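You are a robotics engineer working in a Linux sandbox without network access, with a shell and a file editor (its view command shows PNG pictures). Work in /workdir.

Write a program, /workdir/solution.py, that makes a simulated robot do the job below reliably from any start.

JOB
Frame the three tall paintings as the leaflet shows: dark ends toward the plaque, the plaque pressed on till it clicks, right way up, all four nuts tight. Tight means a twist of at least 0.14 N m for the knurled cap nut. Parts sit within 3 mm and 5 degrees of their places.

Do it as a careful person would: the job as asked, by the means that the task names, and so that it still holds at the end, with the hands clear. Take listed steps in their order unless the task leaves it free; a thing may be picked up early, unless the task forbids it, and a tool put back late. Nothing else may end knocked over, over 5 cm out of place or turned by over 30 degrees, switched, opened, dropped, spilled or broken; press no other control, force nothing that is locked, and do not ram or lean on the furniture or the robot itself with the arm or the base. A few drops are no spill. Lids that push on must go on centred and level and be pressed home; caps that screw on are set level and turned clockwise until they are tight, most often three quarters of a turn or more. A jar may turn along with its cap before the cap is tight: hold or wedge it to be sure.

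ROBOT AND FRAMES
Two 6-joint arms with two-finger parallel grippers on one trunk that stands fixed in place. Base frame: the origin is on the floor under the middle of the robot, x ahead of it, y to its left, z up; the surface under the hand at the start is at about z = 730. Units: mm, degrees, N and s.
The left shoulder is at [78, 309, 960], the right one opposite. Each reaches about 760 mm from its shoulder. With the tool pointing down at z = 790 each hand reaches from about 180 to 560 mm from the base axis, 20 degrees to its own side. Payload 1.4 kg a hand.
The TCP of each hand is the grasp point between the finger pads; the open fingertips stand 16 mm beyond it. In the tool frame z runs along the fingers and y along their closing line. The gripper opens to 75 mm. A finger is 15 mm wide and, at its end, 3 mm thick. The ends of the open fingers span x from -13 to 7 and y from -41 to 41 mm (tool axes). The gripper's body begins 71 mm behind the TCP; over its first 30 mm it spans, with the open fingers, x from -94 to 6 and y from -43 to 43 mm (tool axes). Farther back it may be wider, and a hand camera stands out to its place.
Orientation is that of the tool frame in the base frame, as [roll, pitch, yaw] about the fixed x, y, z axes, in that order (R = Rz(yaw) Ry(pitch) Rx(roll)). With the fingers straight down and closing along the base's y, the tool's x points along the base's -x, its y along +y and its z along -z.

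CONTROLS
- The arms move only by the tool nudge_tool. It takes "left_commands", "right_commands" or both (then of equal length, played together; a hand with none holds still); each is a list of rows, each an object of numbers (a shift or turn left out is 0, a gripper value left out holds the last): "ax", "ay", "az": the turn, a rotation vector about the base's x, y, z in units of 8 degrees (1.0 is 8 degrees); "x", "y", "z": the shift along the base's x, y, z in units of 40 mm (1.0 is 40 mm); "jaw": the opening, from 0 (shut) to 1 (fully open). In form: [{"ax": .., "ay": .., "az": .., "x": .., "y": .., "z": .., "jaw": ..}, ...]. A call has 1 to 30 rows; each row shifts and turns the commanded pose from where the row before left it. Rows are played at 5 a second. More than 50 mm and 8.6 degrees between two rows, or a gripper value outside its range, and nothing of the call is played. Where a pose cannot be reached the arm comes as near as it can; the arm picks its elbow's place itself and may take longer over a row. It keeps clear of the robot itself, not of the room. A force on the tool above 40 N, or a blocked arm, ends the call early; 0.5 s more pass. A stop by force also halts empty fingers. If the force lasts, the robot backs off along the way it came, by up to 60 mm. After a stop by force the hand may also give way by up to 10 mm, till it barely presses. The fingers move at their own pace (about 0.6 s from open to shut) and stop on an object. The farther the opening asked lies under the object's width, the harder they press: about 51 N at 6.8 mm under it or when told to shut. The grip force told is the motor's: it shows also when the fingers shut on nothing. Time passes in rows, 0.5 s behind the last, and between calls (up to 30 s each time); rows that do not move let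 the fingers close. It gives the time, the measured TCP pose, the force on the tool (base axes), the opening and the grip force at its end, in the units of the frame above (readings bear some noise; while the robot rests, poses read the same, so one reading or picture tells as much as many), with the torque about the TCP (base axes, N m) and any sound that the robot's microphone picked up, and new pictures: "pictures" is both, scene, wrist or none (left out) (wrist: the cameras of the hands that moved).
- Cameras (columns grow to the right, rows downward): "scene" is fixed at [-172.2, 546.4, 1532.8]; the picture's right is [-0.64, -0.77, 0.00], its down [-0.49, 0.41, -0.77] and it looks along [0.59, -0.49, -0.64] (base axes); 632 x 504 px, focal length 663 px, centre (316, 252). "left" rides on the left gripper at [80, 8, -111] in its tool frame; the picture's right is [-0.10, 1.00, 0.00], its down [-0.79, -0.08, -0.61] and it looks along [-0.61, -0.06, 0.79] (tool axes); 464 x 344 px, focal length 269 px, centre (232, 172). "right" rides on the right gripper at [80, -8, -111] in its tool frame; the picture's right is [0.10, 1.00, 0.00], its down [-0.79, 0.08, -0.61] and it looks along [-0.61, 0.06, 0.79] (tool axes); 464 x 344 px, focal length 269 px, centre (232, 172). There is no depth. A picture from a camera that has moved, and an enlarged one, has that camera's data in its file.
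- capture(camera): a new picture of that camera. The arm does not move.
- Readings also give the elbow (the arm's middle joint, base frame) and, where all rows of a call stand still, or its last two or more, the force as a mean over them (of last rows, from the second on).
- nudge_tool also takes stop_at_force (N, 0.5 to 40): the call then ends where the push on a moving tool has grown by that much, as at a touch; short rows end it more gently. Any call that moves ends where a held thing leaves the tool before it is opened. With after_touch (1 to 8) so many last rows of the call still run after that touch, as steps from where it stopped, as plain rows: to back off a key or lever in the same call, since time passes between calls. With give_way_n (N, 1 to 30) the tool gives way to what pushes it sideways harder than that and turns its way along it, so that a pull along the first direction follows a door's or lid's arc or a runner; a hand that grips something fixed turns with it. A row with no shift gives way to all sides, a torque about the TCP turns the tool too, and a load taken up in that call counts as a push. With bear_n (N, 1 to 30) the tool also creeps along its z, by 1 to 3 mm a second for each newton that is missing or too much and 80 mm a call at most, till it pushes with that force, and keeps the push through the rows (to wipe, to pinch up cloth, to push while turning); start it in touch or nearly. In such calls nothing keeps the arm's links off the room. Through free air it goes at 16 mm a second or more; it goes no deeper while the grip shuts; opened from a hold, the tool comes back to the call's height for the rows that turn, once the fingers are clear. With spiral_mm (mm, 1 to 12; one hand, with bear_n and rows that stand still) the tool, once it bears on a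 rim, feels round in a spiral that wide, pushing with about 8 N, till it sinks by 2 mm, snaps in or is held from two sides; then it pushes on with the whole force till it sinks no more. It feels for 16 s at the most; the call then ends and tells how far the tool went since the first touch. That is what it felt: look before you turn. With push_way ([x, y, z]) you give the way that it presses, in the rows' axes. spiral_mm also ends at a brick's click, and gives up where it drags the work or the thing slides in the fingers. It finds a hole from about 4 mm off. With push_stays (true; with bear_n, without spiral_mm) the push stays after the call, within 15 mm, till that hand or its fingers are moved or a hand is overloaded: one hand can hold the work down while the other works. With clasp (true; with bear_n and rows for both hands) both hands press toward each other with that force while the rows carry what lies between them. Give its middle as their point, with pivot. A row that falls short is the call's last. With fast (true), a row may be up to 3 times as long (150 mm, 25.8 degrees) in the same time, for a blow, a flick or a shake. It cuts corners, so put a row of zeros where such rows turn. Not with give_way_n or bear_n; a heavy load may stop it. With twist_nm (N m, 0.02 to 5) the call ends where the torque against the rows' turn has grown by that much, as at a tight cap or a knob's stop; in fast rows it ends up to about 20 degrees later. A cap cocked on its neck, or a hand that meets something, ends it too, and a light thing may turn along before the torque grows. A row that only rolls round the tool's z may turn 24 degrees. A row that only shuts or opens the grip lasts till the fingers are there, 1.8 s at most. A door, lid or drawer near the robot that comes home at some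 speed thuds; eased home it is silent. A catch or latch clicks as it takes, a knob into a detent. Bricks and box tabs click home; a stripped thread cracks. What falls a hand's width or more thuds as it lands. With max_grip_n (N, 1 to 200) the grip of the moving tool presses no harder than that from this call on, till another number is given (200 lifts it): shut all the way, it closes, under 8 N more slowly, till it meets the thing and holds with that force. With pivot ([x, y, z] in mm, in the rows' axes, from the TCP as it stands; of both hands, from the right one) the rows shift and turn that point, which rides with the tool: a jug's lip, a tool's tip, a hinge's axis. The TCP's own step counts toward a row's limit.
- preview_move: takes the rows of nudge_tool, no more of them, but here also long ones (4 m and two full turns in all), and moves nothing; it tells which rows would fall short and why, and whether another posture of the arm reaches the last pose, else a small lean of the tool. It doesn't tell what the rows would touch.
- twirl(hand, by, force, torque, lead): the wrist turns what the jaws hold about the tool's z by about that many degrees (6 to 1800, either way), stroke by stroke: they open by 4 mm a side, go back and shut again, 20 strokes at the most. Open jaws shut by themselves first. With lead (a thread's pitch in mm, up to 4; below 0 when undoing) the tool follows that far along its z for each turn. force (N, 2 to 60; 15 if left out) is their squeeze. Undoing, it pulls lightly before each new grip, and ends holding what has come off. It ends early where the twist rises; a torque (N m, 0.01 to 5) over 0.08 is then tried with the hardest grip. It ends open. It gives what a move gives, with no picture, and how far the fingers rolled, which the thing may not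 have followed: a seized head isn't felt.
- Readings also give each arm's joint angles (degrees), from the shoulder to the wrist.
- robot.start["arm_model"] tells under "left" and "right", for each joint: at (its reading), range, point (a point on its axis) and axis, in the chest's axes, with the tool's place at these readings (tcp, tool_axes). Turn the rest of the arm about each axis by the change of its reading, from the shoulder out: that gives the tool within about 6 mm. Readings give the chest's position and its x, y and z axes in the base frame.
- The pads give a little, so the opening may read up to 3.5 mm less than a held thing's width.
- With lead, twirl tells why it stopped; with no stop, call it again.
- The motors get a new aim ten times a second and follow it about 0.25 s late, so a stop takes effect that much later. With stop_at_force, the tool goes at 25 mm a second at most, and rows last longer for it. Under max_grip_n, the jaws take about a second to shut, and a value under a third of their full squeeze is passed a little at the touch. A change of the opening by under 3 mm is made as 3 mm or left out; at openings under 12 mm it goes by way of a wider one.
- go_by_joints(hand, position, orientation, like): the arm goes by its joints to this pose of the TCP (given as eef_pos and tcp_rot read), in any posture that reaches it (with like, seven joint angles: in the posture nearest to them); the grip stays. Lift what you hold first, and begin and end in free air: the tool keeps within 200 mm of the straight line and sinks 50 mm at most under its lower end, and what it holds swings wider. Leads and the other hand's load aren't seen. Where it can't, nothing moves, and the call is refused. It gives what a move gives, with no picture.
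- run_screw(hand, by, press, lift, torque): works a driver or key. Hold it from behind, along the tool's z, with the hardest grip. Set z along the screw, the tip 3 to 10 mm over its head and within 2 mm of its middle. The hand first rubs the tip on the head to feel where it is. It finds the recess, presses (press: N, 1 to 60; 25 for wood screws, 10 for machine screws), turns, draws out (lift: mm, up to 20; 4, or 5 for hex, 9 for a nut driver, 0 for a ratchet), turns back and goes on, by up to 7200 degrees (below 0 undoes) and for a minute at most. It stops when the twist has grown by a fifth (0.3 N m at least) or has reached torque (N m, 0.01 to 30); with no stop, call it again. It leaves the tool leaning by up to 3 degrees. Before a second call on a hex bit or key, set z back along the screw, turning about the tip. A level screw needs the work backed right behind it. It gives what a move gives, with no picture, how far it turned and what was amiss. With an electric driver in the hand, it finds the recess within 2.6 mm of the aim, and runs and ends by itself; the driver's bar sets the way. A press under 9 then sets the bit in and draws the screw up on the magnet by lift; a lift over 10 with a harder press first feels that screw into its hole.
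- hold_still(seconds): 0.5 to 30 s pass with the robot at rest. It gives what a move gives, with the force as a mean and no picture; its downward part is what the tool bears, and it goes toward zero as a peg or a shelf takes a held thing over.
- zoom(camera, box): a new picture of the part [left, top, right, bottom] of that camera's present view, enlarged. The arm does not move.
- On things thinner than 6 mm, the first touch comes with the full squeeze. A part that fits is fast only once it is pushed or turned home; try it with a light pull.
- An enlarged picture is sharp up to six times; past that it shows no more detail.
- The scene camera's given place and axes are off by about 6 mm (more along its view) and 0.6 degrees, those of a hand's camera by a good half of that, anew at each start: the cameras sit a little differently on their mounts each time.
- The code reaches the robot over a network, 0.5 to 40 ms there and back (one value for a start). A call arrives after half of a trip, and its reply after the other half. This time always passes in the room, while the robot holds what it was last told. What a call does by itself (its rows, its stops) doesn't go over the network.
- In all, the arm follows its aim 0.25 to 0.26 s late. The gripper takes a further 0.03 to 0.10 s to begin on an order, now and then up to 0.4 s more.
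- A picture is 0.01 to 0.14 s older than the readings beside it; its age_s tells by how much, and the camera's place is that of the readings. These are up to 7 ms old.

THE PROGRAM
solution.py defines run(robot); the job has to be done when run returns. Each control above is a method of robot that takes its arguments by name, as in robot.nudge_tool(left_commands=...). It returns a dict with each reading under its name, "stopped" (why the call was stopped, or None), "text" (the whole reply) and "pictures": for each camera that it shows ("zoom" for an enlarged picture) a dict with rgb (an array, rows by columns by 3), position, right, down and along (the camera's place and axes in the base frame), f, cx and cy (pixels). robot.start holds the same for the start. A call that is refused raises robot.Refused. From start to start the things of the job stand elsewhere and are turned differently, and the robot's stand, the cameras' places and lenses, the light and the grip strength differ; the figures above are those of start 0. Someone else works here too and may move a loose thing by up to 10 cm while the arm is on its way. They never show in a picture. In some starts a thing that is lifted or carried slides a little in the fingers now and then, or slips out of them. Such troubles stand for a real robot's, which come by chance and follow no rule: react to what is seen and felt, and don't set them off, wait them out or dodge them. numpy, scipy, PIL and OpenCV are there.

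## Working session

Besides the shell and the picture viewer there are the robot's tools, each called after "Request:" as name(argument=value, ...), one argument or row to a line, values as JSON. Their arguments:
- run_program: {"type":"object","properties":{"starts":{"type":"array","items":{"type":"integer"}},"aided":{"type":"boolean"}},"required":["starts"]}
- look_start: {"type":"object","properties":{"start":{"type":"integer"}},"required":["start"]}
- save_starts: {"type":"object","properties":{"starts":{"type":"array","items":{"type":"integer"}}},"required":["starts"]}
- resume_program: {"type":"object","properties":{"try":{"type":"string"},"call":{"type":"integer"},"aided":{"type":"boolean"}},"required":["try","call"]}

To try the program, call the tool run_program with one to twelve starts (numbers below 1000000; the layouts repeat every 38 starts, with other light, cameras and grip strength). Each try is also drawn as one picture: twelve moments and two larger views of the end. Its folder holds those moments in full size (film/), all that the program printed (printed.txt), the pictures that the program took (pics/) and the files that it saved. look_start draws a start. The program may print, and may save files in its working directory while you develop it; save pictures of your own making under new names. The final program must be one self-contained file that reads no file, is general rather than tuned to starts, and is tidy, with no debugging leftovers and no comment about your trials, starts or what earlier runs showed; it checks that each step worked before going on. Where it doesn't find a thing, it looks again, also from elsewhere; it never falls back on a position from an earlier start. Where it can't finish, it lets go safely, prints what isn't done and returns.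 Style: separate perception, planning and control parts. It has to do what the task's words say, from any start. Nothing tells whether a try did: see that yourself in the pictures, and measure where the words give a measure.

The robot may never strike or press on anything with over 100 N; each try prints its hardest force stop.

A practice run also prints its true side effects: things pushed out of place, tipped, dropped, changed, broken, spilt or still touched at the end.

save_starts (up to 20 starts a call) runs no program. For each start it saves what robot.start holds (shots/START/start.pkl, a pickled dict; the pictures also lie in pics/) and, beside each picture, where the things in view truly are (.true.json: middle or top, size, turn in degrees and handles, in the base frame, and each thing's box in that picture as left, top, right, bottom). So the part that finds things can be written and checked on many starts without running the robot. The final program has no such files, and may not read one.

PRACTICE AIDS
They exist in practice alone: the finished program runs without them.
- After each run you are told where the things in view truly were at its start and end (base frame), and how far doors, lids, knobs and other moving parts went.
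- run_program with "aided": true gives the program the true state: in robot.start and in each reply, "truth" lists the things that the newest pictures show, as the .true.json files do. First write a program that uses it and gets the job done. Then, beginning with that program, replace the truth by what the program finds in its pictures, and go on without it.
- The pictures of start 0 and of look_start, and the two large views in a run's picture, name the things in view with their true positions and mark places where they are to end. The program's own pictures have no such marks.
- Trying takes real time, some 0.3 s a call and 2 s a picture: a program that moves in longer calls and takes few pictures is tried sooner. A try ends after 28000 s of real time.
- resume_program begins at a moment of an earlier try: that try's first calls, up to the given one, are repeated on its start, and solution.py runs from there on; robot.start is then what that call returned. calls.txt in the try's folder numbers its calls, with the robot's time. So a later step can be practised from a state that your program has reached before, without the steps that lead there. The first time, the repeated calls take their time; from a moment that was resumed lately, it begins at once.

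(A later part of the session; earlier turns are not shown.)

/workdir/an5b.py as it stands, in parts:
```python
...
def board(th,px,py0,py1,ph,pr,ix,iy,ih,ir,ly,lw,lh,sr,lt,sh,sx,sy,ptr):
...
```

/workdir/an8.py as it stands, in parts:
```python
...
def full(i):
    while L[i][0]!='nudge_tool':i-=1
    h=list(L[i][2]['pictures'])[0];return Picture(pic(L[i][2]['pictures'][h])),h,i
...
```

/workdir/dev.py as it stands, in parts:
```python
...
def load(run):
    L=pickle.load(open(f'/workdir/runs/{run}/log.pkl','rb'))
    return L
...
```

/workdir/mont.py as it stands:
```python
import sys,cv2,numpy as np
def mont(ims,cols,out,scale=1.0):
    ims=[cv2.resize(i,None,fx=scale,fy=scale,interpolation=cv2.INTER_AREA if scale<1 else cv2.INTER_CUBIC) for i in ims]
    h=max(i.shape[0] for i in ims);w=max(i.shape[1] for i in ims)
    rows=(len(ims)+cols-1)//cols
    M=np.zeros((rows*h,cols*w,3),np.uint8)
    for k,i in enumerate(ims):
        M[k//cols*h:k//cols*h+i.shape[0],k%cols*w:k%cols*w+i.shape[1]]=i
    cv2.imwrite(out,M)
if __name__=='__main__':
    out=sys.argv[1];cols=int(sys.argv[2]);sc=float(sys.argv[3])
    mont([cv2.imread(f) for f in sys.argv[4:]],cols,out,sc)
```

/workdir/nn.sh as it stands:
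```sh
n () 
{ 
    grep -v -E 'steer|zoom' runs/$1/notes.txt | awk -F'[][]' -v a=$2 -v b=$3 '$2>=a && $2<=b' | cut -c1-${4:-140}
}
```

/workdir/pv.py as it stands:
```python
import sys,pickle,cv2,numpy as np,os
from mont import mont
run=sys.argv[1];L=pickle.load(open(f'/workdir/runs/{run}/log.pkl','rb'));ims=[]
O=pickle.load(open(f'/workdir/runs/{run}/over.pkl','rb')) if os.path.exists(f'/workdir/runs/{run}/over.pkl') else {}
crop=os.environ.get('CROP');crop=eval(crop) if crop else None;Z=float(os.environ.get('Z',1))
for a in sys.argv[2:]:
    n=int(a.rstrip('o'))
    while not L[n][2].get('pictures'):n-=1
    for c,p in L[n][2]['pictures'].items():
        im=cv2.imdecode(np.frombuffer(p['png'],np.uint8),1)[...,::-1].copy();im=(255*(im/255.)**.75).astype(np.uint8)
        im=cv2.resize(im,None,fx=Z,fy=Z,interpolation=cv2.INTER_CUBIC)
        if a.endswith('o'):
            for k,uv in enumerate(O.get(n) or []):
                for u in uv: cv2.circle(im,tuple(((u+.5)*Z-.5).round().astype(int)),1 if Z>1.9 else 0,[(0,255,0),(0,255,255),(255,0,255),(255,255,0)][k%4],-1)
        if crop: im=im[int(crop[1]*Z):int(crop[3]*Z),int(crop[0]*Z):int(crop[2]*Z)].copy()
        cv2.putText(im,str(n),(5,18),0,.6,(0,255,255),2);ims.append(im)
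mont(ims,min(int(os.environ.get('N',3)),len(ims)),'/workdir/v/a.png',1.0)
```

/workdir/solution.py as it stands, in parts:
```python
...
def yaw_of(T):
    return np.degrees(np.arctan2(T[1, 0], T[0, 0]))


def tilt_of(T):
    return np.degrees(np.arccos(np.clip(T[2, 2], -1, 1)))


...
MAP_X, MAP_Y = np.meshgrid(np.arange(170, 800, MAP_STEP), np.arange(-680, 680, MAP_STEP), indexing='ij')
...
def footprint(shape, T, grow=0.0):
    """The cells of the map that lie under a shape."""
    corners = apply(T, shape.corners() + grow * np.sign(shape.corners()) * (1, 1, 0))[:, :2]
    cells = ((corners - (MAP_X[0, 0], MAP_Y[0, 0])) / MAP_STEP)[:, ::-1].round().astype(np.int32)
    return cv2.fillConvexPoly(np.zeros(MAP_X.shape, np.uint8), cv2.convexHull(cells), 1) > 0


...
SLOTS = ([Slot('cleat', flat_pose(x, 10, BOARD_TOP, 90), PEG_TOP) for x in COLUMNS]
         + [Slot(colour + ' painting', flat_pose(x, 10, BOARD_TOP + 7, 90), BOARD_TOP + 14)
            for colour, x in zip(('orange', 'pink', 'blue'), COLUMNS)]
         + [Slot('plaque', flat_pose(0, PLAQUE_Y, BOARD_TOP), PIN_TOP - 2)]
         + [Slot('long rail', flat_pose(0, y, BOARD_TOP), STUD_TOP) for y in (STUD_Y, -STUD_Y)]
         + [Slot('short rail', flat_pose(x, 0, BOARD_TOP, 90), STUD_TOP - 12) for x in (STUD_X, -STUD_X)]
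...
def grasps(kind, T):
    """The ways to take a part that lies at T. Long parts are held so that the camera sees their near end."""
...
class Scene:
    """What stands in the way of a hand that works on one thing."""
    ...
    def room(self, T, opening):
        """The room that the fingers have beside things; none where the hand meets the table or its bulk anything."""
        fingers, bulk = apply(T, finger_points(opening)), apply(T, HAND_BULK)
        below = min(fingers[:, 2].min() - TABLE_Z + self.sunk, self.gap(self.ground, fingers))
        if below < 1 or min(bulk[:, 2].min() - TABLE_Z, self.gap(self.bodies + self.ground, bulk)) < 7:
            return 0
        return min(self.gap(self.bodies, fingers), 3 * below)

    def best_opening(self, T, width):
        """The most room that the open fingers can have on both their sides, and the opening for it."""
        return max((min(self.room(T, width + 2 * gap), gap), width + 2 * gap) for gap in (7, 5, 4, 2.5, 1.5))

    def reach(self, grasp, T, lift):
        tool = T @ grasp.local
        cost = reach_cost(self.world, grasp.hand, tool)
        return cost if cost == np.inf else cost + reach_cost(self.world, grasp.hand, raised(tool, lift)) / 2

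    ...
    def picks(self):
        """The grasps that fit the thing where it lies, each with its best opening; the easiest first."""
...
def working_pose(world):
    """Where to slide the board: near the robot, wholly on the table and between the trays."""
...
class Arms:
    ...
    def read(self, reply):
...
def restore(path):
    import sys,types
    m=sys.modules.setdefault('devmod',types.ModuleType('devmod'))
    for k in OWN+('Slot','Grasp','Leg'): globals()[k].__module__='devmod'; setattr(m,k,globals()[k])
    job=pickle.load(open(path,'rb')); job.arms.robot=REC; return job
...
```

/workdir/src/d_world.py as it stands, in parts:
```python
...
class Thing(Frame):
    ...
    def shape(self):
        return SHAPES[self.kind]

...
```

View /workdir/v/a.png

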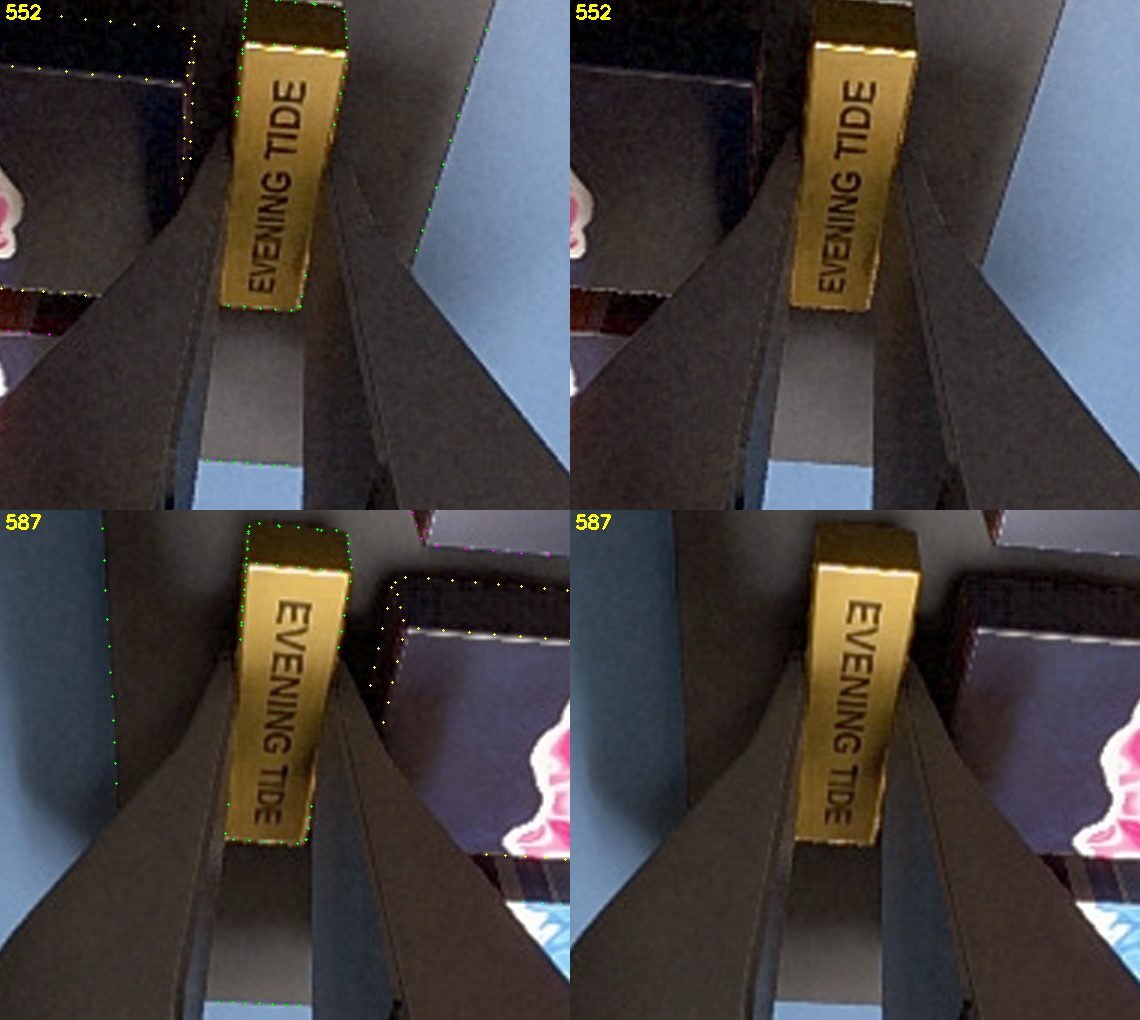

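```bash
cd /workdir; for r in 020_start12 027_start0 027_start1 027_start9 027_start19 027_start32 027_start34; do echo $r; grep -E "land|RETRY|=====|sink|SETB|snap|seated" runs/$r/notes.txt | awk '/===== plaque/{f=1} /===== (long|short|nut)/{f=0} f' | grep -v RETRY | tail -7 | cut -c1-110; done; for r in 027_start1 027_start19; do echo $r;  grep -E "land|RETRY|=====|SETB|seated|stroke|lifted" runs/$r/notes.txt | awk '/===== nut/{f=1} f' | grep -v RETRY | cut -c1-120 | head -44; done
```

```text
020_start12
[512] land 0.73 0.82 [ 1.34 -1.53  5.   -0.74 -0.04  0.83] [ 0.34 -0.41 -2.18 -0.2 ]
[523] land 0.77 0.82 [-0.08 -0.69  4.62 -0.06  0.02 -0.96] [ 0.1  -0.41 -2.9  -0.18]
[525] land 0.77 0.81 [-0.19 -0.59  4.48  0.2  -0.21 -1.23] [ 0.06 -0.4  -3.02 -0.17]
[532] land 0.8 0.83 [ 0.91 -0.35  4.26  0.38 -0.37 -0.84] [ 0.03 -0.36 -3.05 -0.16]
[534] sink 0.73 0.83 [ 0.18  1.29  0.46  0.64 -0.07 -0.36] [-0.04 -0.2  -3.14 -0.17]
[537] !! nudge_tool None ['heard: snap']
[547] seated? 0.79 0.8 0.35 [ 0.04 -0.02 -0.25  0.02  0.09 -0.27]
027_start0
[468] land 0.73 0.63 [ 0.89 -0.57  3.53 -0.96  0.54  0.62] [ 0.02 -0.17 -2.25  0.09]
[470] land 0.72 0.61 [ 0.98 -0.49  3.81 -1.01  0.61  0.73] [ 0.12 -0.34 -2.27  0.09]
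[475] land 0.69 0.66 [ 0.79 -0.63  4.19 -0.6   0.18  1.39] [ 0.18 -0.6  -2.48  0.1 ]
[477] land 0.74 0.63 [ 0.92 -0.59  4.52 -0.67  0.23  1.43] [ 0.23 -0.74 -2.59  0.1 ]
[488] land 0.77 0.7 [-1.18 -0.61 -0.22 -0.46  0.65 -0.21] [ 0.3  -0.91 -2.55  0.1 ]
[491] !! nudge_tool None ['heard: snap']
[501] seated? 0.8 0.79 0.62 [-0.39 -0.2  -0.3  -0.07  0.15 -0.16]
027_start1
[433] ===== plaque right True 1.17 30.0 0
[459] land 0.83 0.72 [ 0.85  0.57  3.11  0.29 -0.41  0.03] [-2.69 -0.4  -3.2   0.02]
[461] land 0.81 0.75 [ 1.    0.16 -0.7   0.13 -0.59  0.  ] [-2.75 -0.36 -3.35  0.03]
[465] !! nudge_tool None ['heard: snap']
[475] seated? 0.79 0.79 0.23 [-0.    0.21  0.02  0.17  0.    0.03]
027_start9
[809] land 0.76 0.77 [ 0.24  0.5   3.9  -0.2  -0.25  0.19] [-0.67 -1.41 -2.74  0.08]
[819] land 0.74 0.81 [ 0.48  0.19  4.36 -0.25 -0.3  -0.61] [-0.53 -1.72 -2.71  0.06]
[821] land 0.74 0.75 [ 0.47  0.13  4.22 -0.22 -0.35 -0.63] [-0.48 -1.79 -2.65  0.06]
[828] land 0.78 0.78 [ 0.04  0.68  3.8  -0.4  -0.32  0.99] [-0.45 -1.88 -2.58  0.05]
[830] land 0.75 None [-0.76 -0.25 -0.01 -0.49 -0.36  0.82] [-0.3  -1.95 -2.38  0.04]
[836] !! nudge_tool None ['heard: snap']
[846] seated? 0.76 0.81 0.6 [-0.14 -0.21 -0.34  0.05  0.    0.45]
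027_start19
[641] land 0.71 0.7 [-0.58  0.45  3.99  0.64  0.13  0.48] [-0.92 -1.16 -2.65 -0.02]
[645] land 0.69 0.7 [-0.91 -0.2   4.27  0.44 -0.02  0.21] [-0.84 -1.37 -2.71 -0.08]
[647] land 0.68 0.7 [-0.87 -0.15  4.22  0.49  0.02  0.24] [-0.77 -1.47 -2.69 -0.1 ]
[664] land 0.71 0.73 [ 0.49  0.49  3.44  1.02 -0.39  1.15] [-0.83 -1.57 -2.77 -0.15]
[666] land 0.68 0.71 [ 1.19  0.37 -0.6   0.83 -0.5   1.16] [-0.91 -1.55 -2.86 -0.18]
[671] !! nudge_tool None ['heard: snap']
[681] seated? 0.76 0.8 0.63 [ 0.37 -0.22  0.11  0.09 -0.04  0.42]
027_start32
[582] land 0.6 0.73 [ 0.17 -0.11  4.99 -0.27 -0.97  0.19] [-0.42 -0.16 -0.44  0.44]
[589] land 0.64 0.71 [ 0.32  0.48  5.04  0.18 -1.19  1.76] [-0.38 -0.27 -0.42  0.47]
[591] land 0.6 0.69 [ 0.17  0.44  4.98  0.17 -0.94  1.76] [-0.42 -0.24 -0.6   0.48]
[595] land 0.62 0.74 [-0.52 -0.11  4.08 -0.31 -0.57 -0.31] [-0.43 -0.27 -0.61  0.48]
[597] land 0.58 0.74 [-1.32 -0.28 -0.   -0.4  -0.1  -0.36] [-0.5  -0.21 -0.85  0.47]
[600] !! nudge_tool None ['heard: snap']
[610] seated? 0.72 0.78 0.44 [ 0.18 -0.25 -0.25  0.13 -0.03  0.01]
027_start34
[415] ===== plaque right True 2.28 74.0 0
[450] land 0.83 0.8 [ 0.14 -0.4   3.92 -0.73  0.17  0.54] [-1.47  0.41  1.15 -0.08]
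[452] land 0.83 0.8 [ 0.11 -0.45  4.02 -0.94  0.13  0.59] [-1.42  0.37  1.26 -0.08]
[458] land 0.87 0.83 [-0.1   0.87  2.57 -0.96  0.13  0.33] [-1.22  0.28  1.59 -0.08]
[460] land 0.84 0.79 [-0.04  1.14 -0.63 -1.1   0.04  0.26] [-1.19  0.27  1.74 -0.09]
[463] !! nudge_tool None ['heard: snap']
[473] seated? 0.79 0.76 0.55 [-0.18  0.17 -0.47 -0.03  0.04 -0.01]
027_start1
[1211] ===== nut left True 0.73 33.0 -8
[1216] SETBACK the nut is no longer where it was
[1333] SETBACK the board can't be found
[1455] SETBACK the board can't be found
[1577] SETBACK the board can't be found
[1699] SETBACK the board can't be found
[1821] SETBACK the board can't be found
[1840] ===== nut left True 0.73 33.0 -8
[1857] lifted 0.64 0.61  [-0.74  0.6  -1.43 -0.  ]
[1869] land 0.43 0.83 [-0.43  0.61  7.54  0.02  0.85 -0.49] [-0.77  0.58 -1.43 -0.  ]
[1871] land 0.41 0.82 [-0.37  0.49  7.46  0.03  0.83 -0.52] [-0.77  0.58 -1.43 -0.  ]
[1881] land 0.43 0.8 [-0.56  0.82  7.27  0.02  0.86 -0.88] [-0.77  0.58 -1.43 -0.  ]
[1883] land 0.43 0.83 [-0.61  0.74  7.22  0.04  0.82 -0.88] [-0.77  0.58 -1.43 -0.  ]
[1896] land 0.4 0.8 [ 0.02  0.85  7.25  0.25  1.03 -2.65] [-0.78  0.58 -1.43 -0.  ]
[1898] land 0.4 0.72 [-0.03  0.81  7.24  0.23  1.01 -2.61] [-0.78  0.58 -1.43 -0.  ]
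[1903] land 0.44 0.7 [-1.76  0.46  7.35 -0.05  1.36 -1.78] [-0.78  0.58 -1.43 -0.  ]
[1905] land 0.46 0.8 [-1.85  0.87  7.17  2.63  1.38 -1.8 ] [-0.27  0.49  1.24 -0.  ]
[1927] land 0.44 0.73 [-1.03 -1.21  6.8   2.26  1.17 -0.2 ] [-0.27  0.49  1.24 -0.  ]
[1929] land 0.42 0.71 [-0.11 -1.07  4.24  2.26  0.9  -0.29] [-0.27  0.49  1.25 -0.  ]
[1941] seated? 0.49 0.51 0.35 [ 0.02  0.17  0.27 -0.08  0.07 -0.  ]
[1941] strokes left 190 0
[1951] stroke 6.0 [0.09] 17.8 -2.55
[1963] stroke 6.11 [0.11] 18.0 -2.66
[1976] stroke 5.98 [0.1] 17.2 -2.59
[1984] SETBACK a nut doesn't run down its stud
[2104] SETBACK the board can't be found
[2108] strokes left 190 -8
[2125] stroke 5.35 [0.06] 17.0 -3.01
[2138] stroke 5.37 [0.07] 17.0 -2.9
[2152] stroke 4.55 [0.06] 16.8 -2.9
[2168] stroke 4.22 [0.11] 17.2 -2.81
[2182] stroke 3.81 [0.1] 17.8 -2.62
[2197] stroke 3.37 [0.06] 18.0 -2.46
[2209] stroke 2.81 [0.12] 17.8 -2.34
[2221] stroke 2.14 [0.07] 16.8 -2.22
[2239] SETBACK the arm was stopped (stopped in row 25 (left hand): the held thing left the tool; the commanded pose is n
027_start19
[1037] ===== nut right True 1.3 33.0 -16
[1063] lifted 0.68 None  [-3.08 -0.41  0.76 -0.  ]
[1067] SETBACK the board is no longer where it was
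[1101] ===== nut right True 1.46 33.0 -16
[1126] lifted 0.61 None  [0.06 1.37 1.68 0.  ]
[1139] land 0.43 None [ 0.75  0.35  6.17 -0.06  0.54 -2.2 ] [0.   1.3  1.18 0.  ]
[1151] seated? 0.52 0.54 0.32 [ 0.29 -0.09  0.07 -0.02  0.04 -0.  ]
[1151] strokes left 120 -24
[1166] stroke 5.84 [0.13] 17.5 2.96
[1180] stroke 5.81 [0.09] 17.7 2.52
[1193] stroke 5.53 [0.12] 16.8 2.57
[1208] SETBACK a place is out of reach
[1214] SETBACK the arm was stopped (stopped in row 12 (left hand): the held thing left the tool; the commanded pose is n
[1336] SETBACK the board can't be found
```

```bash
cd /workdir; Z=2.4 N=1 python3 pv.py 027_start34 460o
```

```text
(no output)
```

View /workdir/v/a.png

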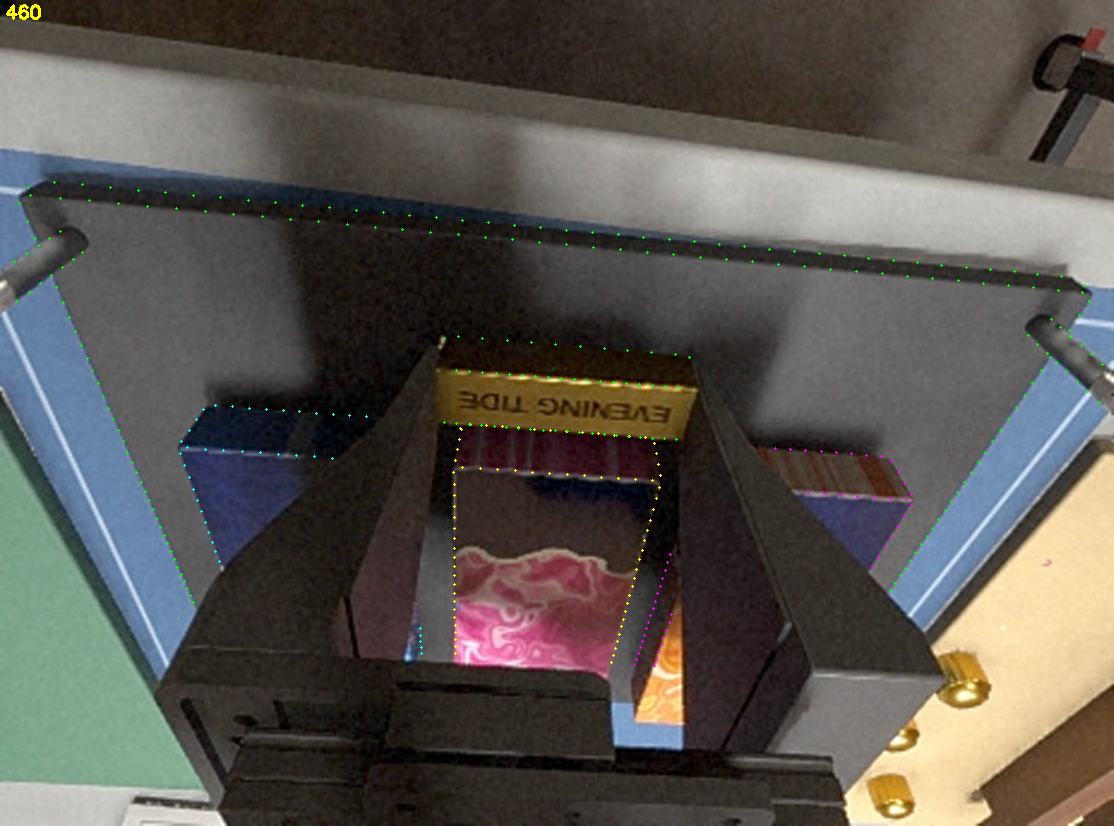

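```bash
cd /workdir; source nn.sh; n 027_start9 900 1010 | grep -v align | cut -c1-150; echo; n 027_start34 520 635 | grep -v align | cut -c1-150
```

```text
[900] follow 0.75 [ 0.    0.76  0.95  0.07 -0.07 -0.21]
[903] follow 0.76 [ 0.06  0.68  0.95 -0.08 -0.17 -0.21]
[907] follow 0.72 [-0.01  0.77  1.01  0.08 -0.24 -0.17]
[913] lifted 0.79 0.89  [ 0.48 -0.32  0.02 -0.43]
[917] over 0.79 0.75 [-0.37  1.17 51.94  0.07  0.27  0.13] [ 0.5  -0.21  0.07 -0.41]
[919] near 0.75 0.76 [-2.29  0.54 43.36 -0.14  0.73  0.14] [ 0.47 -0.12  0.06 -0.4 ]
[929] land 0.76 0.79 [-0.34  0.03 29.4  -0.47  1.05  0.  ] [ 0.39 -0.09 -0.05 -0.33]
[931] sink 0.75 0.78 [-0.34 -0.17 15.74 -0.44  0.21 -0.06] [ 0.29 -0.3  -0.2  -0.3 ]
[933] sink 0.75 0.78 [-0.51  0.27  1.66 -0.37  0.75 -0.  ] [ 0.52  0.06  0.11 -0.29]
[944] seated? 0.84 0.86 0.54 [-0.42  0.12  0.07 -0.04 -0.09 -0.01]
[944] CHECKPOINT long rail t 1195.4 cpu 54.17
[953] examine long rail [419.11 353.79 739.52] 89.69 0.69 0.69 0.67 89.41 [419.22 341.98 740.59]
[953] ===== long rail left False 3.1 38.0 0
[957] follow 0.75 [-0.25 -0.12  0.05 -0.01 -0.05 -0.02]
[959] follow 0.73 [-0.28 -0.28  0.08 -0.03 -0.05  0.05]
[961] follow 0.74 [-0.36 -0.28  0.1  -0.05 -0.06  0.04]
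[964] follow 0.67 [-0.38 -0.27  0.1  -0.05 -0.06  0.04]
[970] lifted 0.8 None  [-0.08 -1.13 -1.15  0.11]
[978] set down [-4.44  2.42  0.58 -0.71  2.29 -0.62]
[988]    jumped long rail 0.3 0.73 [ 12.96  -2.37   2.37   0.99 -11.29   0.02]
[988] examine long rail [567.7  -57.41 744.91] 11.18 0.73 0.76 0.83 14.15 [568.82 -52.91 736.36]
[988] ===== long rail right True 0.47 32.0 -8
[997]    jumped long rail 0.14 0.46 [-13.76   0.35  -1.59  -0.2    3.99   0.7 ]
[997] follow 0.46 [-13.36   0.32  -1.24  -0.2    3.82   0.7 ]
[997] SETBACK the long rail is no longer where it was
[1005]    jumped long rail 0.29 0.78 [11.66 -0.77  0.74  0.08 -0.82 -0.38]
[1005]    jumped plaque 0.73 0.9 [-0.34  0.99 -1.28 -2.07 -0.42  0.07]
[1005] examine long rail [564.38 -53.2  747.67] 11.38 0.78 0.81 0.87 13.85 [565.79 -52.81 737.93]
[1005] ===== long rail right True 0.47 32.0 -8
[1009] follow 0.14 [-0.01  0.01 -0.01  0.    0.   -0.  ]
[1009] SETBACK the long rail is no longer where it was

[529] seated? 0.69 0.92 0.84 [-0.27  0.15 -0.12 -0.12 -0.02  0.27]
[529] CHECKPOINT long rail t 666.0 cpu 39.94
[533] examine long rail [549.92 379.41 739.26] 90.32 0.8 0.82 0.82 87.98 [548.28 368.3  740.18]
[533] ===== long rail left False 1.29 38.0 0
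[537] follow 0.77 [-0.1   0.13  0.01  0.18 -0.    0.05]
[539] follow 0.79 [-0.17  0.15  0.07  0.16 -0.04  0.02]
[541] follow 0.78 [-0.28  0.18  0.14  0.08 -0.06  0.03]
[544] follow 0.72 [-0.32  0.19  0.13  0.06 -0.04  0.03]
[550] lifted 0.77 None  [-0.15 -1.85 -0.49 -0.04]
[557] set down [-3.23 -0.14  0.31 -0.9   0.56 -0.21]
[567] examine long rail [518.26 303.51 755.58] 0.5 0.55 0.55 0.58 89.39 [519.27 311.64 751.57]
[567] ===== long rail left True 0.47 32.0 -8
[571]    jumped short rail 0.08 0.82 [-1.39 -7.35  0.08 -0.06 -0.03  4.49]
[571] follow 0.47 [-0.39 -0.18  0.1  -0.83  0.09 -0.01]
[573] follow 0.44 [-0.48 -0.48  0.14 -0.86  0.09 -0.04]
[573] SETBACK the long rail is no longer where it was
[584] examine long rail [517.8  303.27 755.72] 1.36 0.35 0.35 0.53 90.34 [521.1  311.81 754.03]
[584] ===== long rail left False 1.08 38.0 0
[588] follow 0.53 [-0.07 -0.11  0.37 -0.19 -0.13 -0.02]
[590] follow 0.51 [-0.33 -0.07 -0.03 -0.18  0.01 -0.01]
[592] follow 0.53 [-0.32 -0.03 -0.31 -0.22  0.13 -0.  ]
[598] follow 0.53 [-0.38  0.26 -0.21 -0.31  0.19 -0.  ]
[600] grip -24.0
[602] SETBACK the fingers missed the long rail
[609]    jumped plaque 0.54 0.68 [-0.03 -0.79 -0.44  0.4   1.36 -0.09]
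[613] examine long rail [519.88 300.08 754.11] 90.08 0.48 0.59 0.55 90.77 [520.79 311.84 750.16]
[613] ===== long rail left False 1.08 38.0 0
[617] follow 0.51 [ 0.27 -0.13  0.05 -0.08 -0.05 -0.01]
[619] follow 0.52 [ 0.19 -0.21 -0.1  -0.22  0.02  0.  ]
[622] follow 0.54 [-0.03 -0.13 -0.22 -0.28  0.07 -0.06]
[628] follow 0.54 [ 0.08 -0.32  0.07 -0.4   0.04 -0.03]
[630] grip -24.0
[632] SETBACK the fingers missed the long rail
```

```bash
cd /workdir; Z=1 N=3 python3 pv.py 027_start9 970o 986 988o; cp v/a.png v/b.png; Z=1 N=3 python3 pv.py 027_start34 555 567o 598o;  python3 -c "
import cv2,numpy as np
cv2.imwrite('v/a.png',np.vstack([cv2.imread('v/b.png'),cv2.imread('v/a.png')]))"
```

```text
(no output)
```

View /workdir/v/a.png

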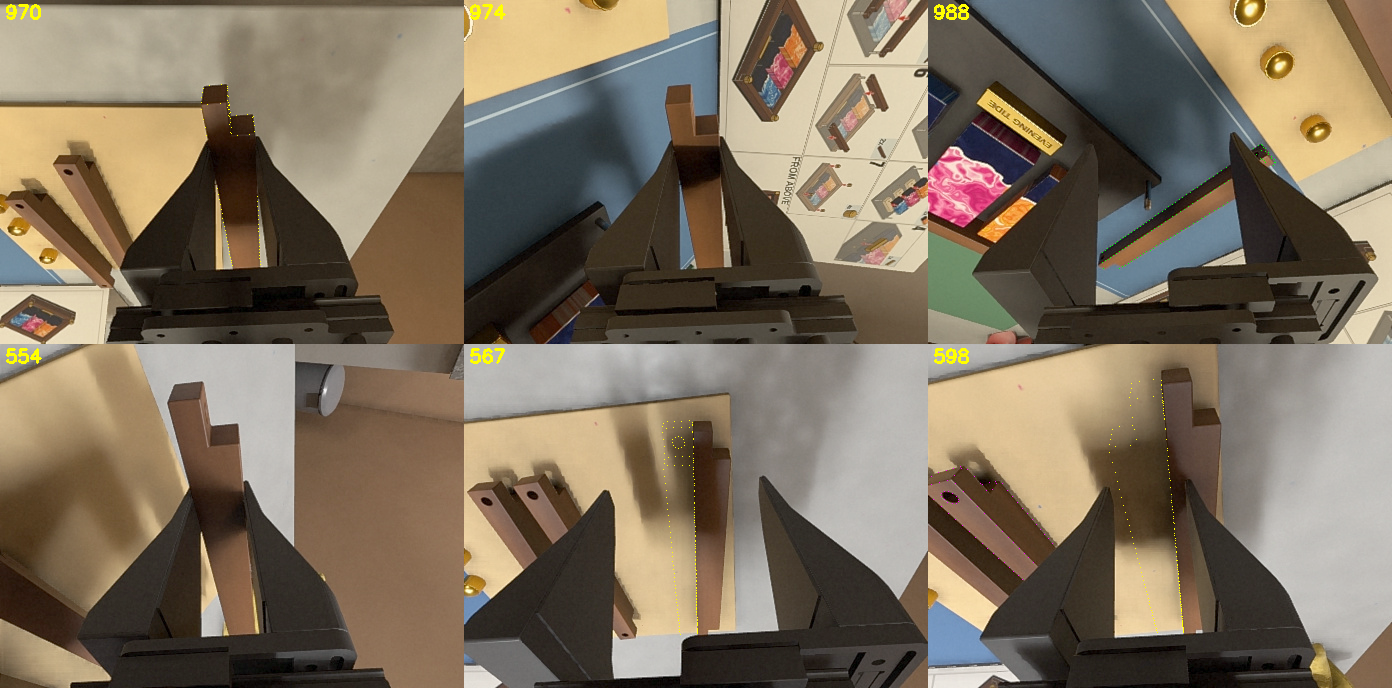

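```bash
cd /workdir; Z=1.5 N=2 python3 pv.py 027_start9 997o 1005o; grep -h "examine\|^.*follow" runs/027*/notes.txt | python3 -c "
import sys,re,collections,numpy as np
d=collections.defaultdict(list)
for l in sys.stdin:
    m=re.match(r'\[\d+\] examine (.*?) \[.*?\] (.*?) \[',l)
    if m:
        w=m.group(2).split(); d[m.group(1).split()[-1]].append(max(float(w[-3]),float(w[-2])))
for k,v in d.items(): print(k,len(v),np.sort(v)[:12],np.median(v))
"
```

```text
cleat 38 [0.61 0.71 0.74 0.75 0.75 0.75 0.76 0.76 0.76 0.78 0.79 0.79] 0.815
painting 35 [0.36 0.42 0.42 0.42 0.43 0.48 0.55 0.57 0.6  0.63 0.64 0.65] 0.69
plaque 18 [0.56 0.59 0.6  0.6  0.6  0.61 0.61 0.64 0.65 0.65 0.65 0.66] 0.65
rail 49 [0.53 0.56 0.57 0.58 0.59 0.59 0.6  0.6  0.6  0.61 0.61 0.61] 0.77
nut 18 [0.17 0.25 0.44 0.45 0.46 0.46 0.47 0.47 0.47 0.47 0.48 0.49] 0.47
```

View /workdir/v/a.png

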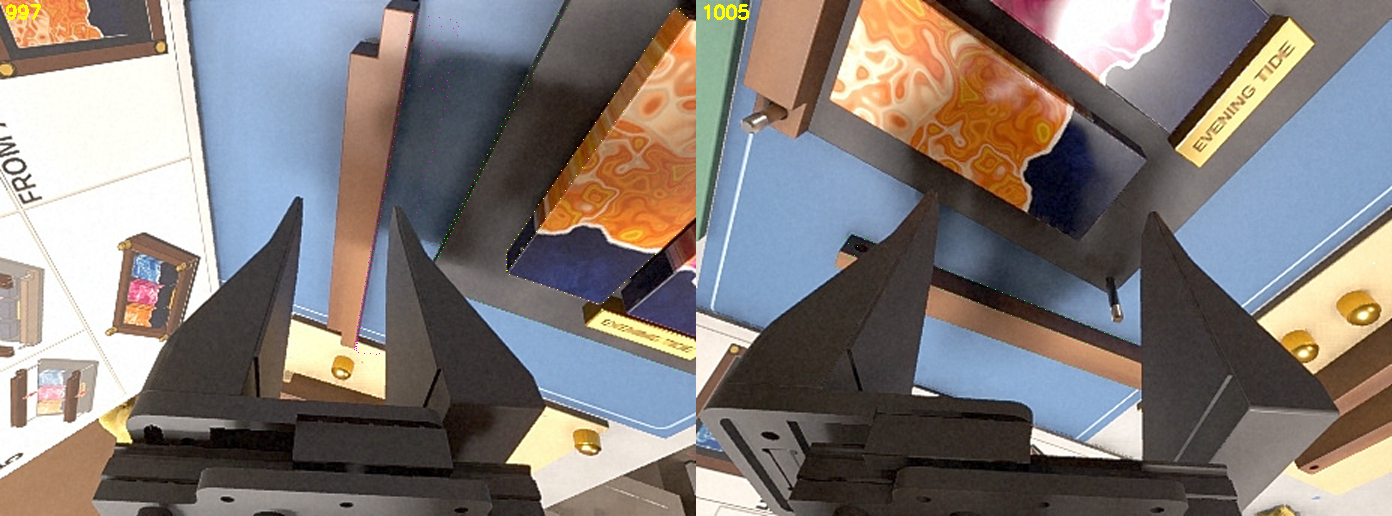

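```bash
cd /workdir; python3 - <<'E'
import pickle,numpy as np
from scipy.spatial.transform import Rotation as Ro
np.set_printoptions(precision=1,suppress=True,linewidth=200)
for s,a,b in((9,975,986),(34,555,565)):
  L=pickle.load(open(f'runs/027_start{s}/log.pkl','rb'))
  for n in range(a,b):
    name,kw,r=L[n]
    if 'left_eef_pos' not in r: continue
    R=Ro.from_euler('xyz',r['left_tcp_rot'],degrees=True).as_matrix()
    print(n,name,np.array(r['left_eef_pos']),np.degrees(np.arcsin(R[2])),r['left_opening'],np.array(r['left_force']))
E
cat an35.py | head -40; ls runs/027_start5/ck* runs/027_start14/ck* runs/027_start2/ck* runs/027_start17/ck*
```

```text
975 nudge_tool [551.   34.7 760.7] [ -3.7  50.4 -39.4] 23.2 [-3.4  3.2  1.5]
976 nudge_tool [552.2  33.2 759.9] [ -4.9  49.9 -39.6] 23.2 [ 0.  -1.4  0.9]
977 nudge_tool [553.8  34.9 759. ] [ -5.4  49.8 -39.7] 23.2 [ 0.2 -1.1 -0.1]
978 nudge_tool [552.4  34.6 756.4] [ -5.2  49.5 -40. ] 23.2 [-2.2  1.4  3.5]
979 nudge_tool [552.3  33.5 756.5] [ -5.2  49.6 -39.9] 23.2 [ 0.  -0.3  0.5]
980 nudge_tool [553.2  33.9 758.2] [ -5.2  50.  -39.5] 27.2 [ 1.  -0.5  0.2]
981 nudge_tool [520.1  37.  756.2] [ -5.5  49.7 -39.8] 27.0 [ 2.9 -0.4 -0.1]
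982 nudge_tool [520.9  37.4 762. ] [ -5.4  49.7 -39.8] 27.2 [ 2.   0.1 -1. ]
983 nudge_tool [521.3  37.2 771. ] [ -5.5  49.6 -39.9] 27.2 [ 0.5 -0.1 -0.1]
984 nudge_tool [521.1  39.3 814.8] [ -5.7  49.9 -39.6] 27.2 [ 2.4 -1.  -1.5]
985 nudge_tool [464.8  33.6 817.5] [ -3.5  -0.8 -86.4] 74.7 [-12.5   7.1  -0.7]
555 nudge_tool [456.5 293.1 764.2] [ -9.1  49.1 -39.4] 23.2 [ 0.8 -0.3 -0.3]
556 nudge_tool [456.  293.5 759.8] [ -9.4  48.9 -39.6] 23.2 [-0.8  0.7 -0.5]
557 nudge_tool [454.9 293.8 757.5] [ -9.1  49.1 -39.5] 23.2 [-1.4  2.   3.4]
558 nudge_tool [455.2 293.8 758. ] [ -9.2  49.  -39.5] 23.2 [ 3.  -2.3 -1.1]
559 nudge_tool [455.8 296.9 762.3] [ -9.1  50.5 -38. ] 38.0 [ 2.8 -2.  -0.1]
560 nudge_tool [449.3 262.2 763.2] [ -9.1  49.8 -38.7] 38.0 [ 3.1 -1.6  1.5]
561 nudge_tool [449.7 262.7 770.2] [ -9.2  49.9 -38.6] 38.3 [-0.5  1.   0.2]
562 nudge_tool [449.  263.7 778.3] [ -8.9  50.1 -38.5] 38.3 [-2.   1.5  0.2]
563 nudge_tool [450.1 263.9 809.2] [ -8.8  50.1 -38.6] 38.3 [ 2.5 -0.8 -1.3]
564 nudge_tool [426.4 305.7 812. ] [ -2.   -0.1 -88. ] 75.1 [ 7.9 -1.7 -2.3]
from devp import *
import sys
ims=[]
for s in [int(a) for a in sys.argv[1:]]:
    W=pickle.load(open(f'/tmp/F{s}.pkl','rb'));W.fixtures={k:(block_shape(sh.size,1000),T) for k,(sh,T) in W.fixtures.items()}
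    im=np.full((MAP_X.shape+(3,)),255,np.uint8)
    for n,c in (('mat',(255,200,160)),('green tray',(160,220,160)),('yellow tray',(160,230,240)),('leaflet',(200,200,200))):im[footprint(*W.fixtures[n])]=c
    im[footprint(W.board.shape,W.board.T)]=(170,170,170);G=working_pose(W);im[footprint(W.board.shape,G)]=(90,90,90)
    for t in W.things[1:]:im[footprint(t.shape,t.T)]=(0,0,255) if tilt_of(t.T)>10 else (0,70,140)
    im=im[::-1,::-1].copy();cv2.putText(im,str(s),(5,18),0,.6,(0,0,0),2);ims.append(im)
mont(ims,2,'v/a.png',1)
runs/027_start14/ck_157.pkl
runs/027_start14/ck_223.pkl
runs/027_start14/ck_268.pkl
runs/027_start14/ck_97.pkl
runs/027_start17/ck_120.pkl
runs/027_start17/ck_175.pkl
runs/027_start17/ck_221.pkl
runs/027_start17/ck_279.pkl
runs/027_start17/ck_329.pkl
runs/027_start17/ck_375.pkl
runs/027_start17/ck_97.pkl
runs/027_start2/ck_161.pkl
runs/027_start2/ck_216.pkl
runs/027_start2/ck_270.pkl
runs/027_start2/ck_97.pkl
runs/027_start5/ck_124.pkl
runs/027_start5/ck_171.pkl
runs/027_start5/ck_223.pkl
runs/027_start5/ck_269.pkl
runs/027_start5/ck_315.pkl
runs/027_start5/ck_358.pkl
runs/027_start5/ck_404.pkl
runs/027_start5/ck_97.pkl
```

```bash
cd /workdir; cat > mp.py <<'E'
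# map of checkpoints: mp.py run/ck ...
import sys,cv2,numpy as np
exec(open('/workdir/solution.py').read())
from mont import mont
def draw(W,tag,extra=()):
    im=np.full((MAP_X.shape+(3,)),255,np.uint8)
    for n,c in (('mat',(160,200,255)),('green tray',(160,220,160)),('yellow tray',(240,230,160)),('leaflet',(200,200,200))):im[footprint(*W.fixtures[n])]=c
    G=working_pose(W);im[footprint(W.board.shape,G)]=(170,170,170);im[footprint(W.board.shape,W.board.T)]=(90,90,90)
    for t in W.things[1:]:im[footprint(t.shape,t.T)]=(255,0,0) if tilt_of(t.T)>10 else (140,70,0)
    for sh,T in extra: im[footprint(sh,T)]=(0,0,255)
    im=im[::-1,::-1].copy();cv2.putText(im,tag,(5,18),0,.6,(0,0,0),2);return im
if __name__=='__main__':
    mont([draw(restore('runs/'+a+'.pkl').world,a) for a in sys.argv[1:]],2,'v/a.png',1)
E
python3 mp.py 027_start5/ck_404 027_start14/ck_97 027_start2/ck_270 027_start17/ck_375; source nn.sh; n 027_start2 270 295; n 027_start2 97 161 | grep -v "follow"
```

```text
[270] seated? 0.88 0.84 0.29 [-0.1  -0.08 -0.14  0.06 -0.04 -0.12]
[270] CHECKPOINT cleat t 347.3 cpu 27.75
[274] examine cleat [ 455.18 -291.14  743.84] 1.35 0.86 0.86 0.87 0.26 [ 455.49 -291.06  736.8 ]
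[274] ===== cleat right True 1.63 50.0 -16
[278] follow 0.89 [-0.11 -0.01  0.06  0.04 -0.04  0.02]
[280] follow 0.81 [-0.17  0.03  0.09  0.09 -0.08 -0.02]
[282] follow 0.82 [-0.17  0.09  0.1   0.13 -0.09 -0.05]
[284] follow 0.8 [-0.22  0.18  0.12  0.18 -0.08 -0.05]
[290] lifted 0.79 0.77  [-2.79  0.4  -1.87  0.14]
[294] over 0.8 0.73 [ 0.95 -1.62 53.2   0.14  0.33 -0.23] [-2.68  0.24 -1.78  0.13]
[294] SETBACK the cleat has slid too far in the fingers
[97] stock True 16
[97] CHECKPOINT stock t 103.3 cpu 21.4
[97] board [569.69  34.14 730.01] 98.25 [-140.69   -2.14   -0.01   -0.01    0.02   -8.25]
[101] examine short rail [373.01 254.   741.75] 0.16 0.88 0.89 0.93 0.69 [375.3  254.07 727.9 ]
[118] lifted 0.85 0.76  [0.28 1.2  0.31 0.14]
[125] set down [-0.15 -0.28  3.51  0.33 -0.34 -0.1 ]
[134] examine short rail [504.5  279.72 752.31] 4.02 0.73 0.74 0.75 4.49 [505.02 278.43 738.81]
[134] board [570.01  33.88 730.02] 98.05 [-141.01   -1.88   -0.02   -0.02    0.02   -8.05]
[161] slid 0.74
[161] board [439.07  34.43 730.01] 90.71 [-10.07  -2.43  -0.01  -0.    -0.01  -0.71]
[161] CHECKPOINT slid t 211.6 cpu 23.57
```

View /workdir/v/a.png

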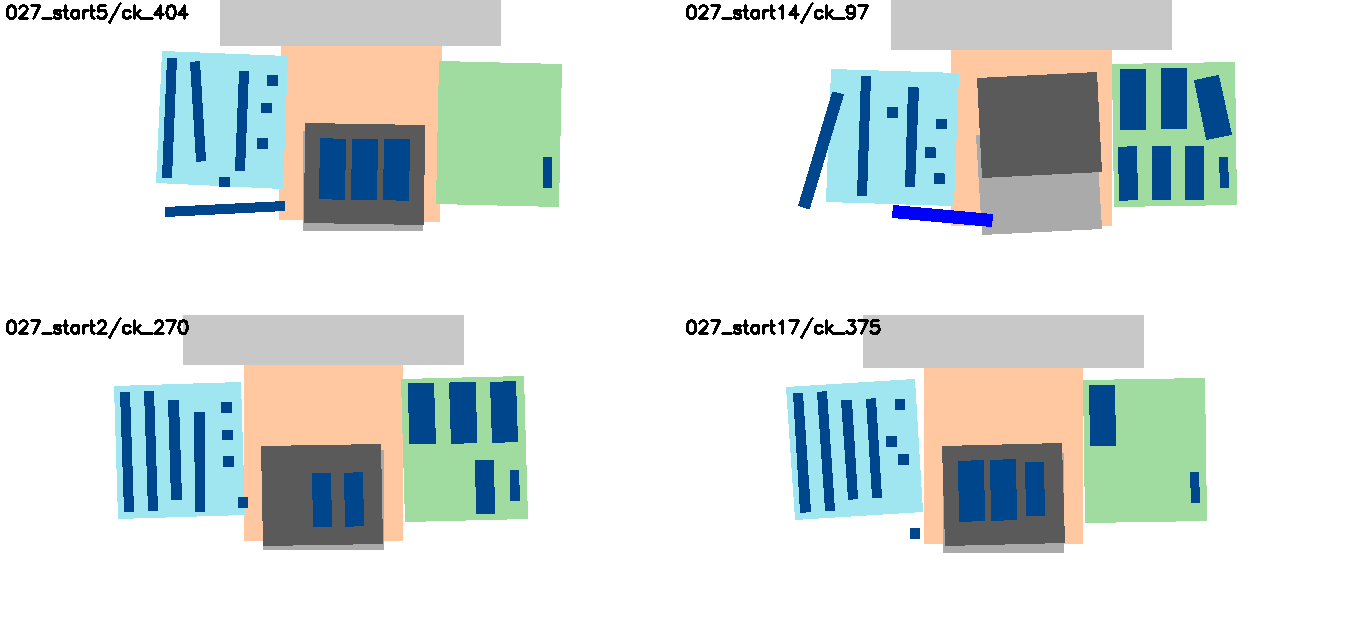

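```bash
cd /workdir; cat > an40.py <<'E'
exec(open('/workdir/solution.py').read())
job=restore('runs/027_start5/ck_404.pkl');W=job.world
t=[t for t in W.things if t.kind=='plaque'][0];print(t.T[:3,3],yaw_of(t.T),tilt_of(t.T),W.board.T[:3,3],yaw_of(W.board.T))
sc=Scene(W,t);P=sc.picks();print(len(P),[(g.hand,round(g.cost,2),g.width,round(np.degrees(np.arcsin(g.local[2,0])))) for g in P[:8]])
goal=W.board.T@SLOTS[6].local
for g in grasps('plaque',goal):
    c=sc.reach(g,goal,50)
    if c<9: print(g.hand,g.width,round(np.degrees(np.arcsin(g.local[2,0]))),round(c,2),round(sc.room(goal@g.local,g.width+1),2),round(yaw_of(goal@g.local)),end=' | ')
print()
print([(x.kind,x.local[:3,3].round(1)) for x in W.things if x.parent is W.board])
job=restore('runs/027_start14/ck_97.pkl');W=job.world
t=[t for t in W.things if tilt_of(t.T)>40][0];print(t.kind,t.middle,tilt_of(t.T))
sc=Scene(W,t);P=sc.picks();print(len(P),[(g.hand,round(g.cost,2),g.width,round(np.degrees(np.arcsin(g.local[2,0])))) for g in P[:8]])
T=t.T
for g in grasps(t.kind,T):
    c=sc.reach(g,T,50)
    if c<9: print(g.hand,g.width,round(np.degrees(np.arcsin(g.local[1,0]))),round(c,2),np.round(sc.best_opening(T@g.local,g.width),1),end=' | ')
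E
python3 an40.py; source nn.sh; n 027_start5 404 410
```

```text
[ 453.69 -416.12  735.78] -1.285818329148337 0.14773568732004516 [450.71 -49.63 730.04] -90.6905816831351
21 [('right', np.float64(0.33), np.float64(16.0), 0), ('right', np.float64(0.33), np.float64(16.0), -8), ('right', np.float64(0.65), np.float64(16.0), -16), ('right', np.float64(0.83), np.float64(60.0), 0), ('right', np.float64(0.83), np.float64(60.0), -8), ('right', np.float64(1.0), np.float64(60.0), 0), ('right', np.float64(1.15), np.float64(60.0), -16), ('right', np.float64(1.19), np.float64(60.0), -8)]
left 60.0 0 0.23 2.74 179 | right 60.0 0 0.0 2.74 179 | left 60.0 -8 0.0 2.8 179 | right 60.0 -8 0.0 2.8 179 | left 60.0 -16 0.0 3.54 179 | right 60.0 -16 0.0 3.54 179 | left 60.0 -24 0.0 3.88 179 | right 60.0 -24 0.0 3.88 179 | left 60.0 -32 0.0 6.0 179 | right 60.0 -32 0.0 6.0 179 | right 60.0 10 0.0 1.87 179 | left 16.0 0 0.27 1.44 89 | left 16.0 -8 0.0 1.46 89 | left 16.0 -16 0.0 1.48 89 | left 16.0 -24 0.0 1.5 89 | left 16.0 -32 0.0 0.66 89 | right 16.0 0 0.0 1.47 -91 | right 16.0 -8 0.0 1.47 -91 | right 16.0 -16 0.0 1.47 -91 | right 16.0 -24 0.0 1.47 -91 | right 16.0 -32 0.0 0.63 -91 | right 16.0 10 0.0 0.94 -91 | right 16.0 20 0.21 0.16 -91 | 
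[('pink painting', array([ 0.4,  9.8, 15.7])), ('orange painting', array([-63.8,   9.7,  15.6])), ('blue painting', array([64.6,  9.4, 16.2]))]
short rail [366.9  154.4  737.65] 90.9069200153805
34 [('right', np.float64(0.65), np.float64(24.0), 0), ('left', np.float64(0.84), np.float64(24.0), 0), ('left', np.float64(0.84), np.float64(24.0), 0), ('right', np.float64(0.88), np.float64(24.0), 0), ('left', np.float64(0.92), np.float64(24.0), 0), ('right', np.float64(0.99), np.float64(24.0), 0), ('left', np.float64(1.16), np.float64(24.0), 0), ('right', np.float64(1.25), np.float64(24.0), 0)]
left 24.0 0 0.6 [ 7. 38.] | left 24.0 8 0.95 [ 7. 38.] | right 24.0 8 0.48 [ 7. 38.] | right 24.0 16 0.0 [ 7. 38.] | right 24.0 24 0.0 [ 7. 38.] | right 24.0 32 0.0 [ 7. 38.] | left 24.0 -10 0.29 [ 7. 38.] | left 24.0 -20 0.1 [ 7. 38.] | left 24.0 -30 0.01 [ 7. 38.] | left 24.0 0 0.82 [ 7. 38.] | left 24.0 8 1.21 [ 7. 38.] | right 24.0 8 0.05 [ 7. 38.] | right 24.0 16 0.0 [ 7. 38.] | right 24.0 24 0.0 [ 7. 38.] | right 24.0 32 0.0 [ 7. 38.] | left 24.0 -10 0.47 [ 7. 38.] | left 24.0 -20 0.24 [ 7. 38.] | left 24.0 -30 0.09 [ 7. 38.] | left 24.0 0 0.0 [ 2.5 29. ] | left 24.0 8 0.0 [ 2.5 29. ] | left 24.0 16 0.0 [ 2.5 29. ] | left 24.0 24 0.0 [ 2.5 29. ] | left 24.0 32 0.02 [ 2.5 29. ] | left 24.0 -10 0.0 [ 2.5 29. ] | left 24.0 -20 0.0 [ 2.5 29. ] | left 24.0 -30 0.0 [ 2.5 29. ] | left 24.0 0 0.0 [ 1.5 27. ] | left 24.0 8 0.0 [ 1.5 27. ] | left 24.0 16 0.0 [ 1.5 27. ] | left 24.0 24 0.0 [ 1.5 27. ] | left 24.0 32 0.1 [ 1.5 27. ] | left 24.0 -10 0.0 [ 2.5 29. ] | left 24.0 -20 0.0 [ 2.5 29. ] | left 24.0 -30 0.0 [ 2.5 29. ] | [404] seated? 0.69 0.73 1.37 [-0.57 -0.62 -0.75  0.28 -0.14 -0.05]
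[404] CHECKPOINT blue painting t 495.6 cpu 31.82
[409] examine plaque [ 453.82 -416.05  742.76] 0.27 0.62 0.56 0.61 1.29 [ 456.13 -415.65  733.38]
[409] reads 0.35
[409] SETBACK no plaque can be taken
```

```bash
cd /workdir; python3 - <<'E'
import pickle,cv2,numpy as np
from mont import mont
ims=[]
for run,ns in (('027_start5',[409]),('027_start9',[518]),('027_start32',[532,849,1158]),('027_start1',[1941])):
    L=pickle.load(open(f'runs/{run}/log.pkl','rb'))
    for n in ns:
        k=n
        while L[k][0]!='zoom' : k+= -1 if n!=1941 else 1
        p=L[k][2]['pictures']['zoom'];im=cv2.imdecode(np.frombuffer(p['png'],np.uint8),1)[...,::-1].copy();print(im.shape,p['f'])
        h,w=im.shape[:2];c=(w//4 if n<600 else w//7);im=im[max(h//2-c,0):h//2+c,w//2-c:w//2+c];im=cv2.resize(im,(440,440),interpolation=cv2.INTER_CUBIC)
        ims.append((255*(im/255.)**.75).astype(np.uint8))
mont(ims,3,'v/a.png',1.0)
E
```

```text
(344, 464, 3) 673.9
(344, 464, 3) 669.7
(344, 464, 3) 669.7
(344, 464, 3) 669.7
(344, 464, 3) 670.2
(344, 464, 3) 803.7
```

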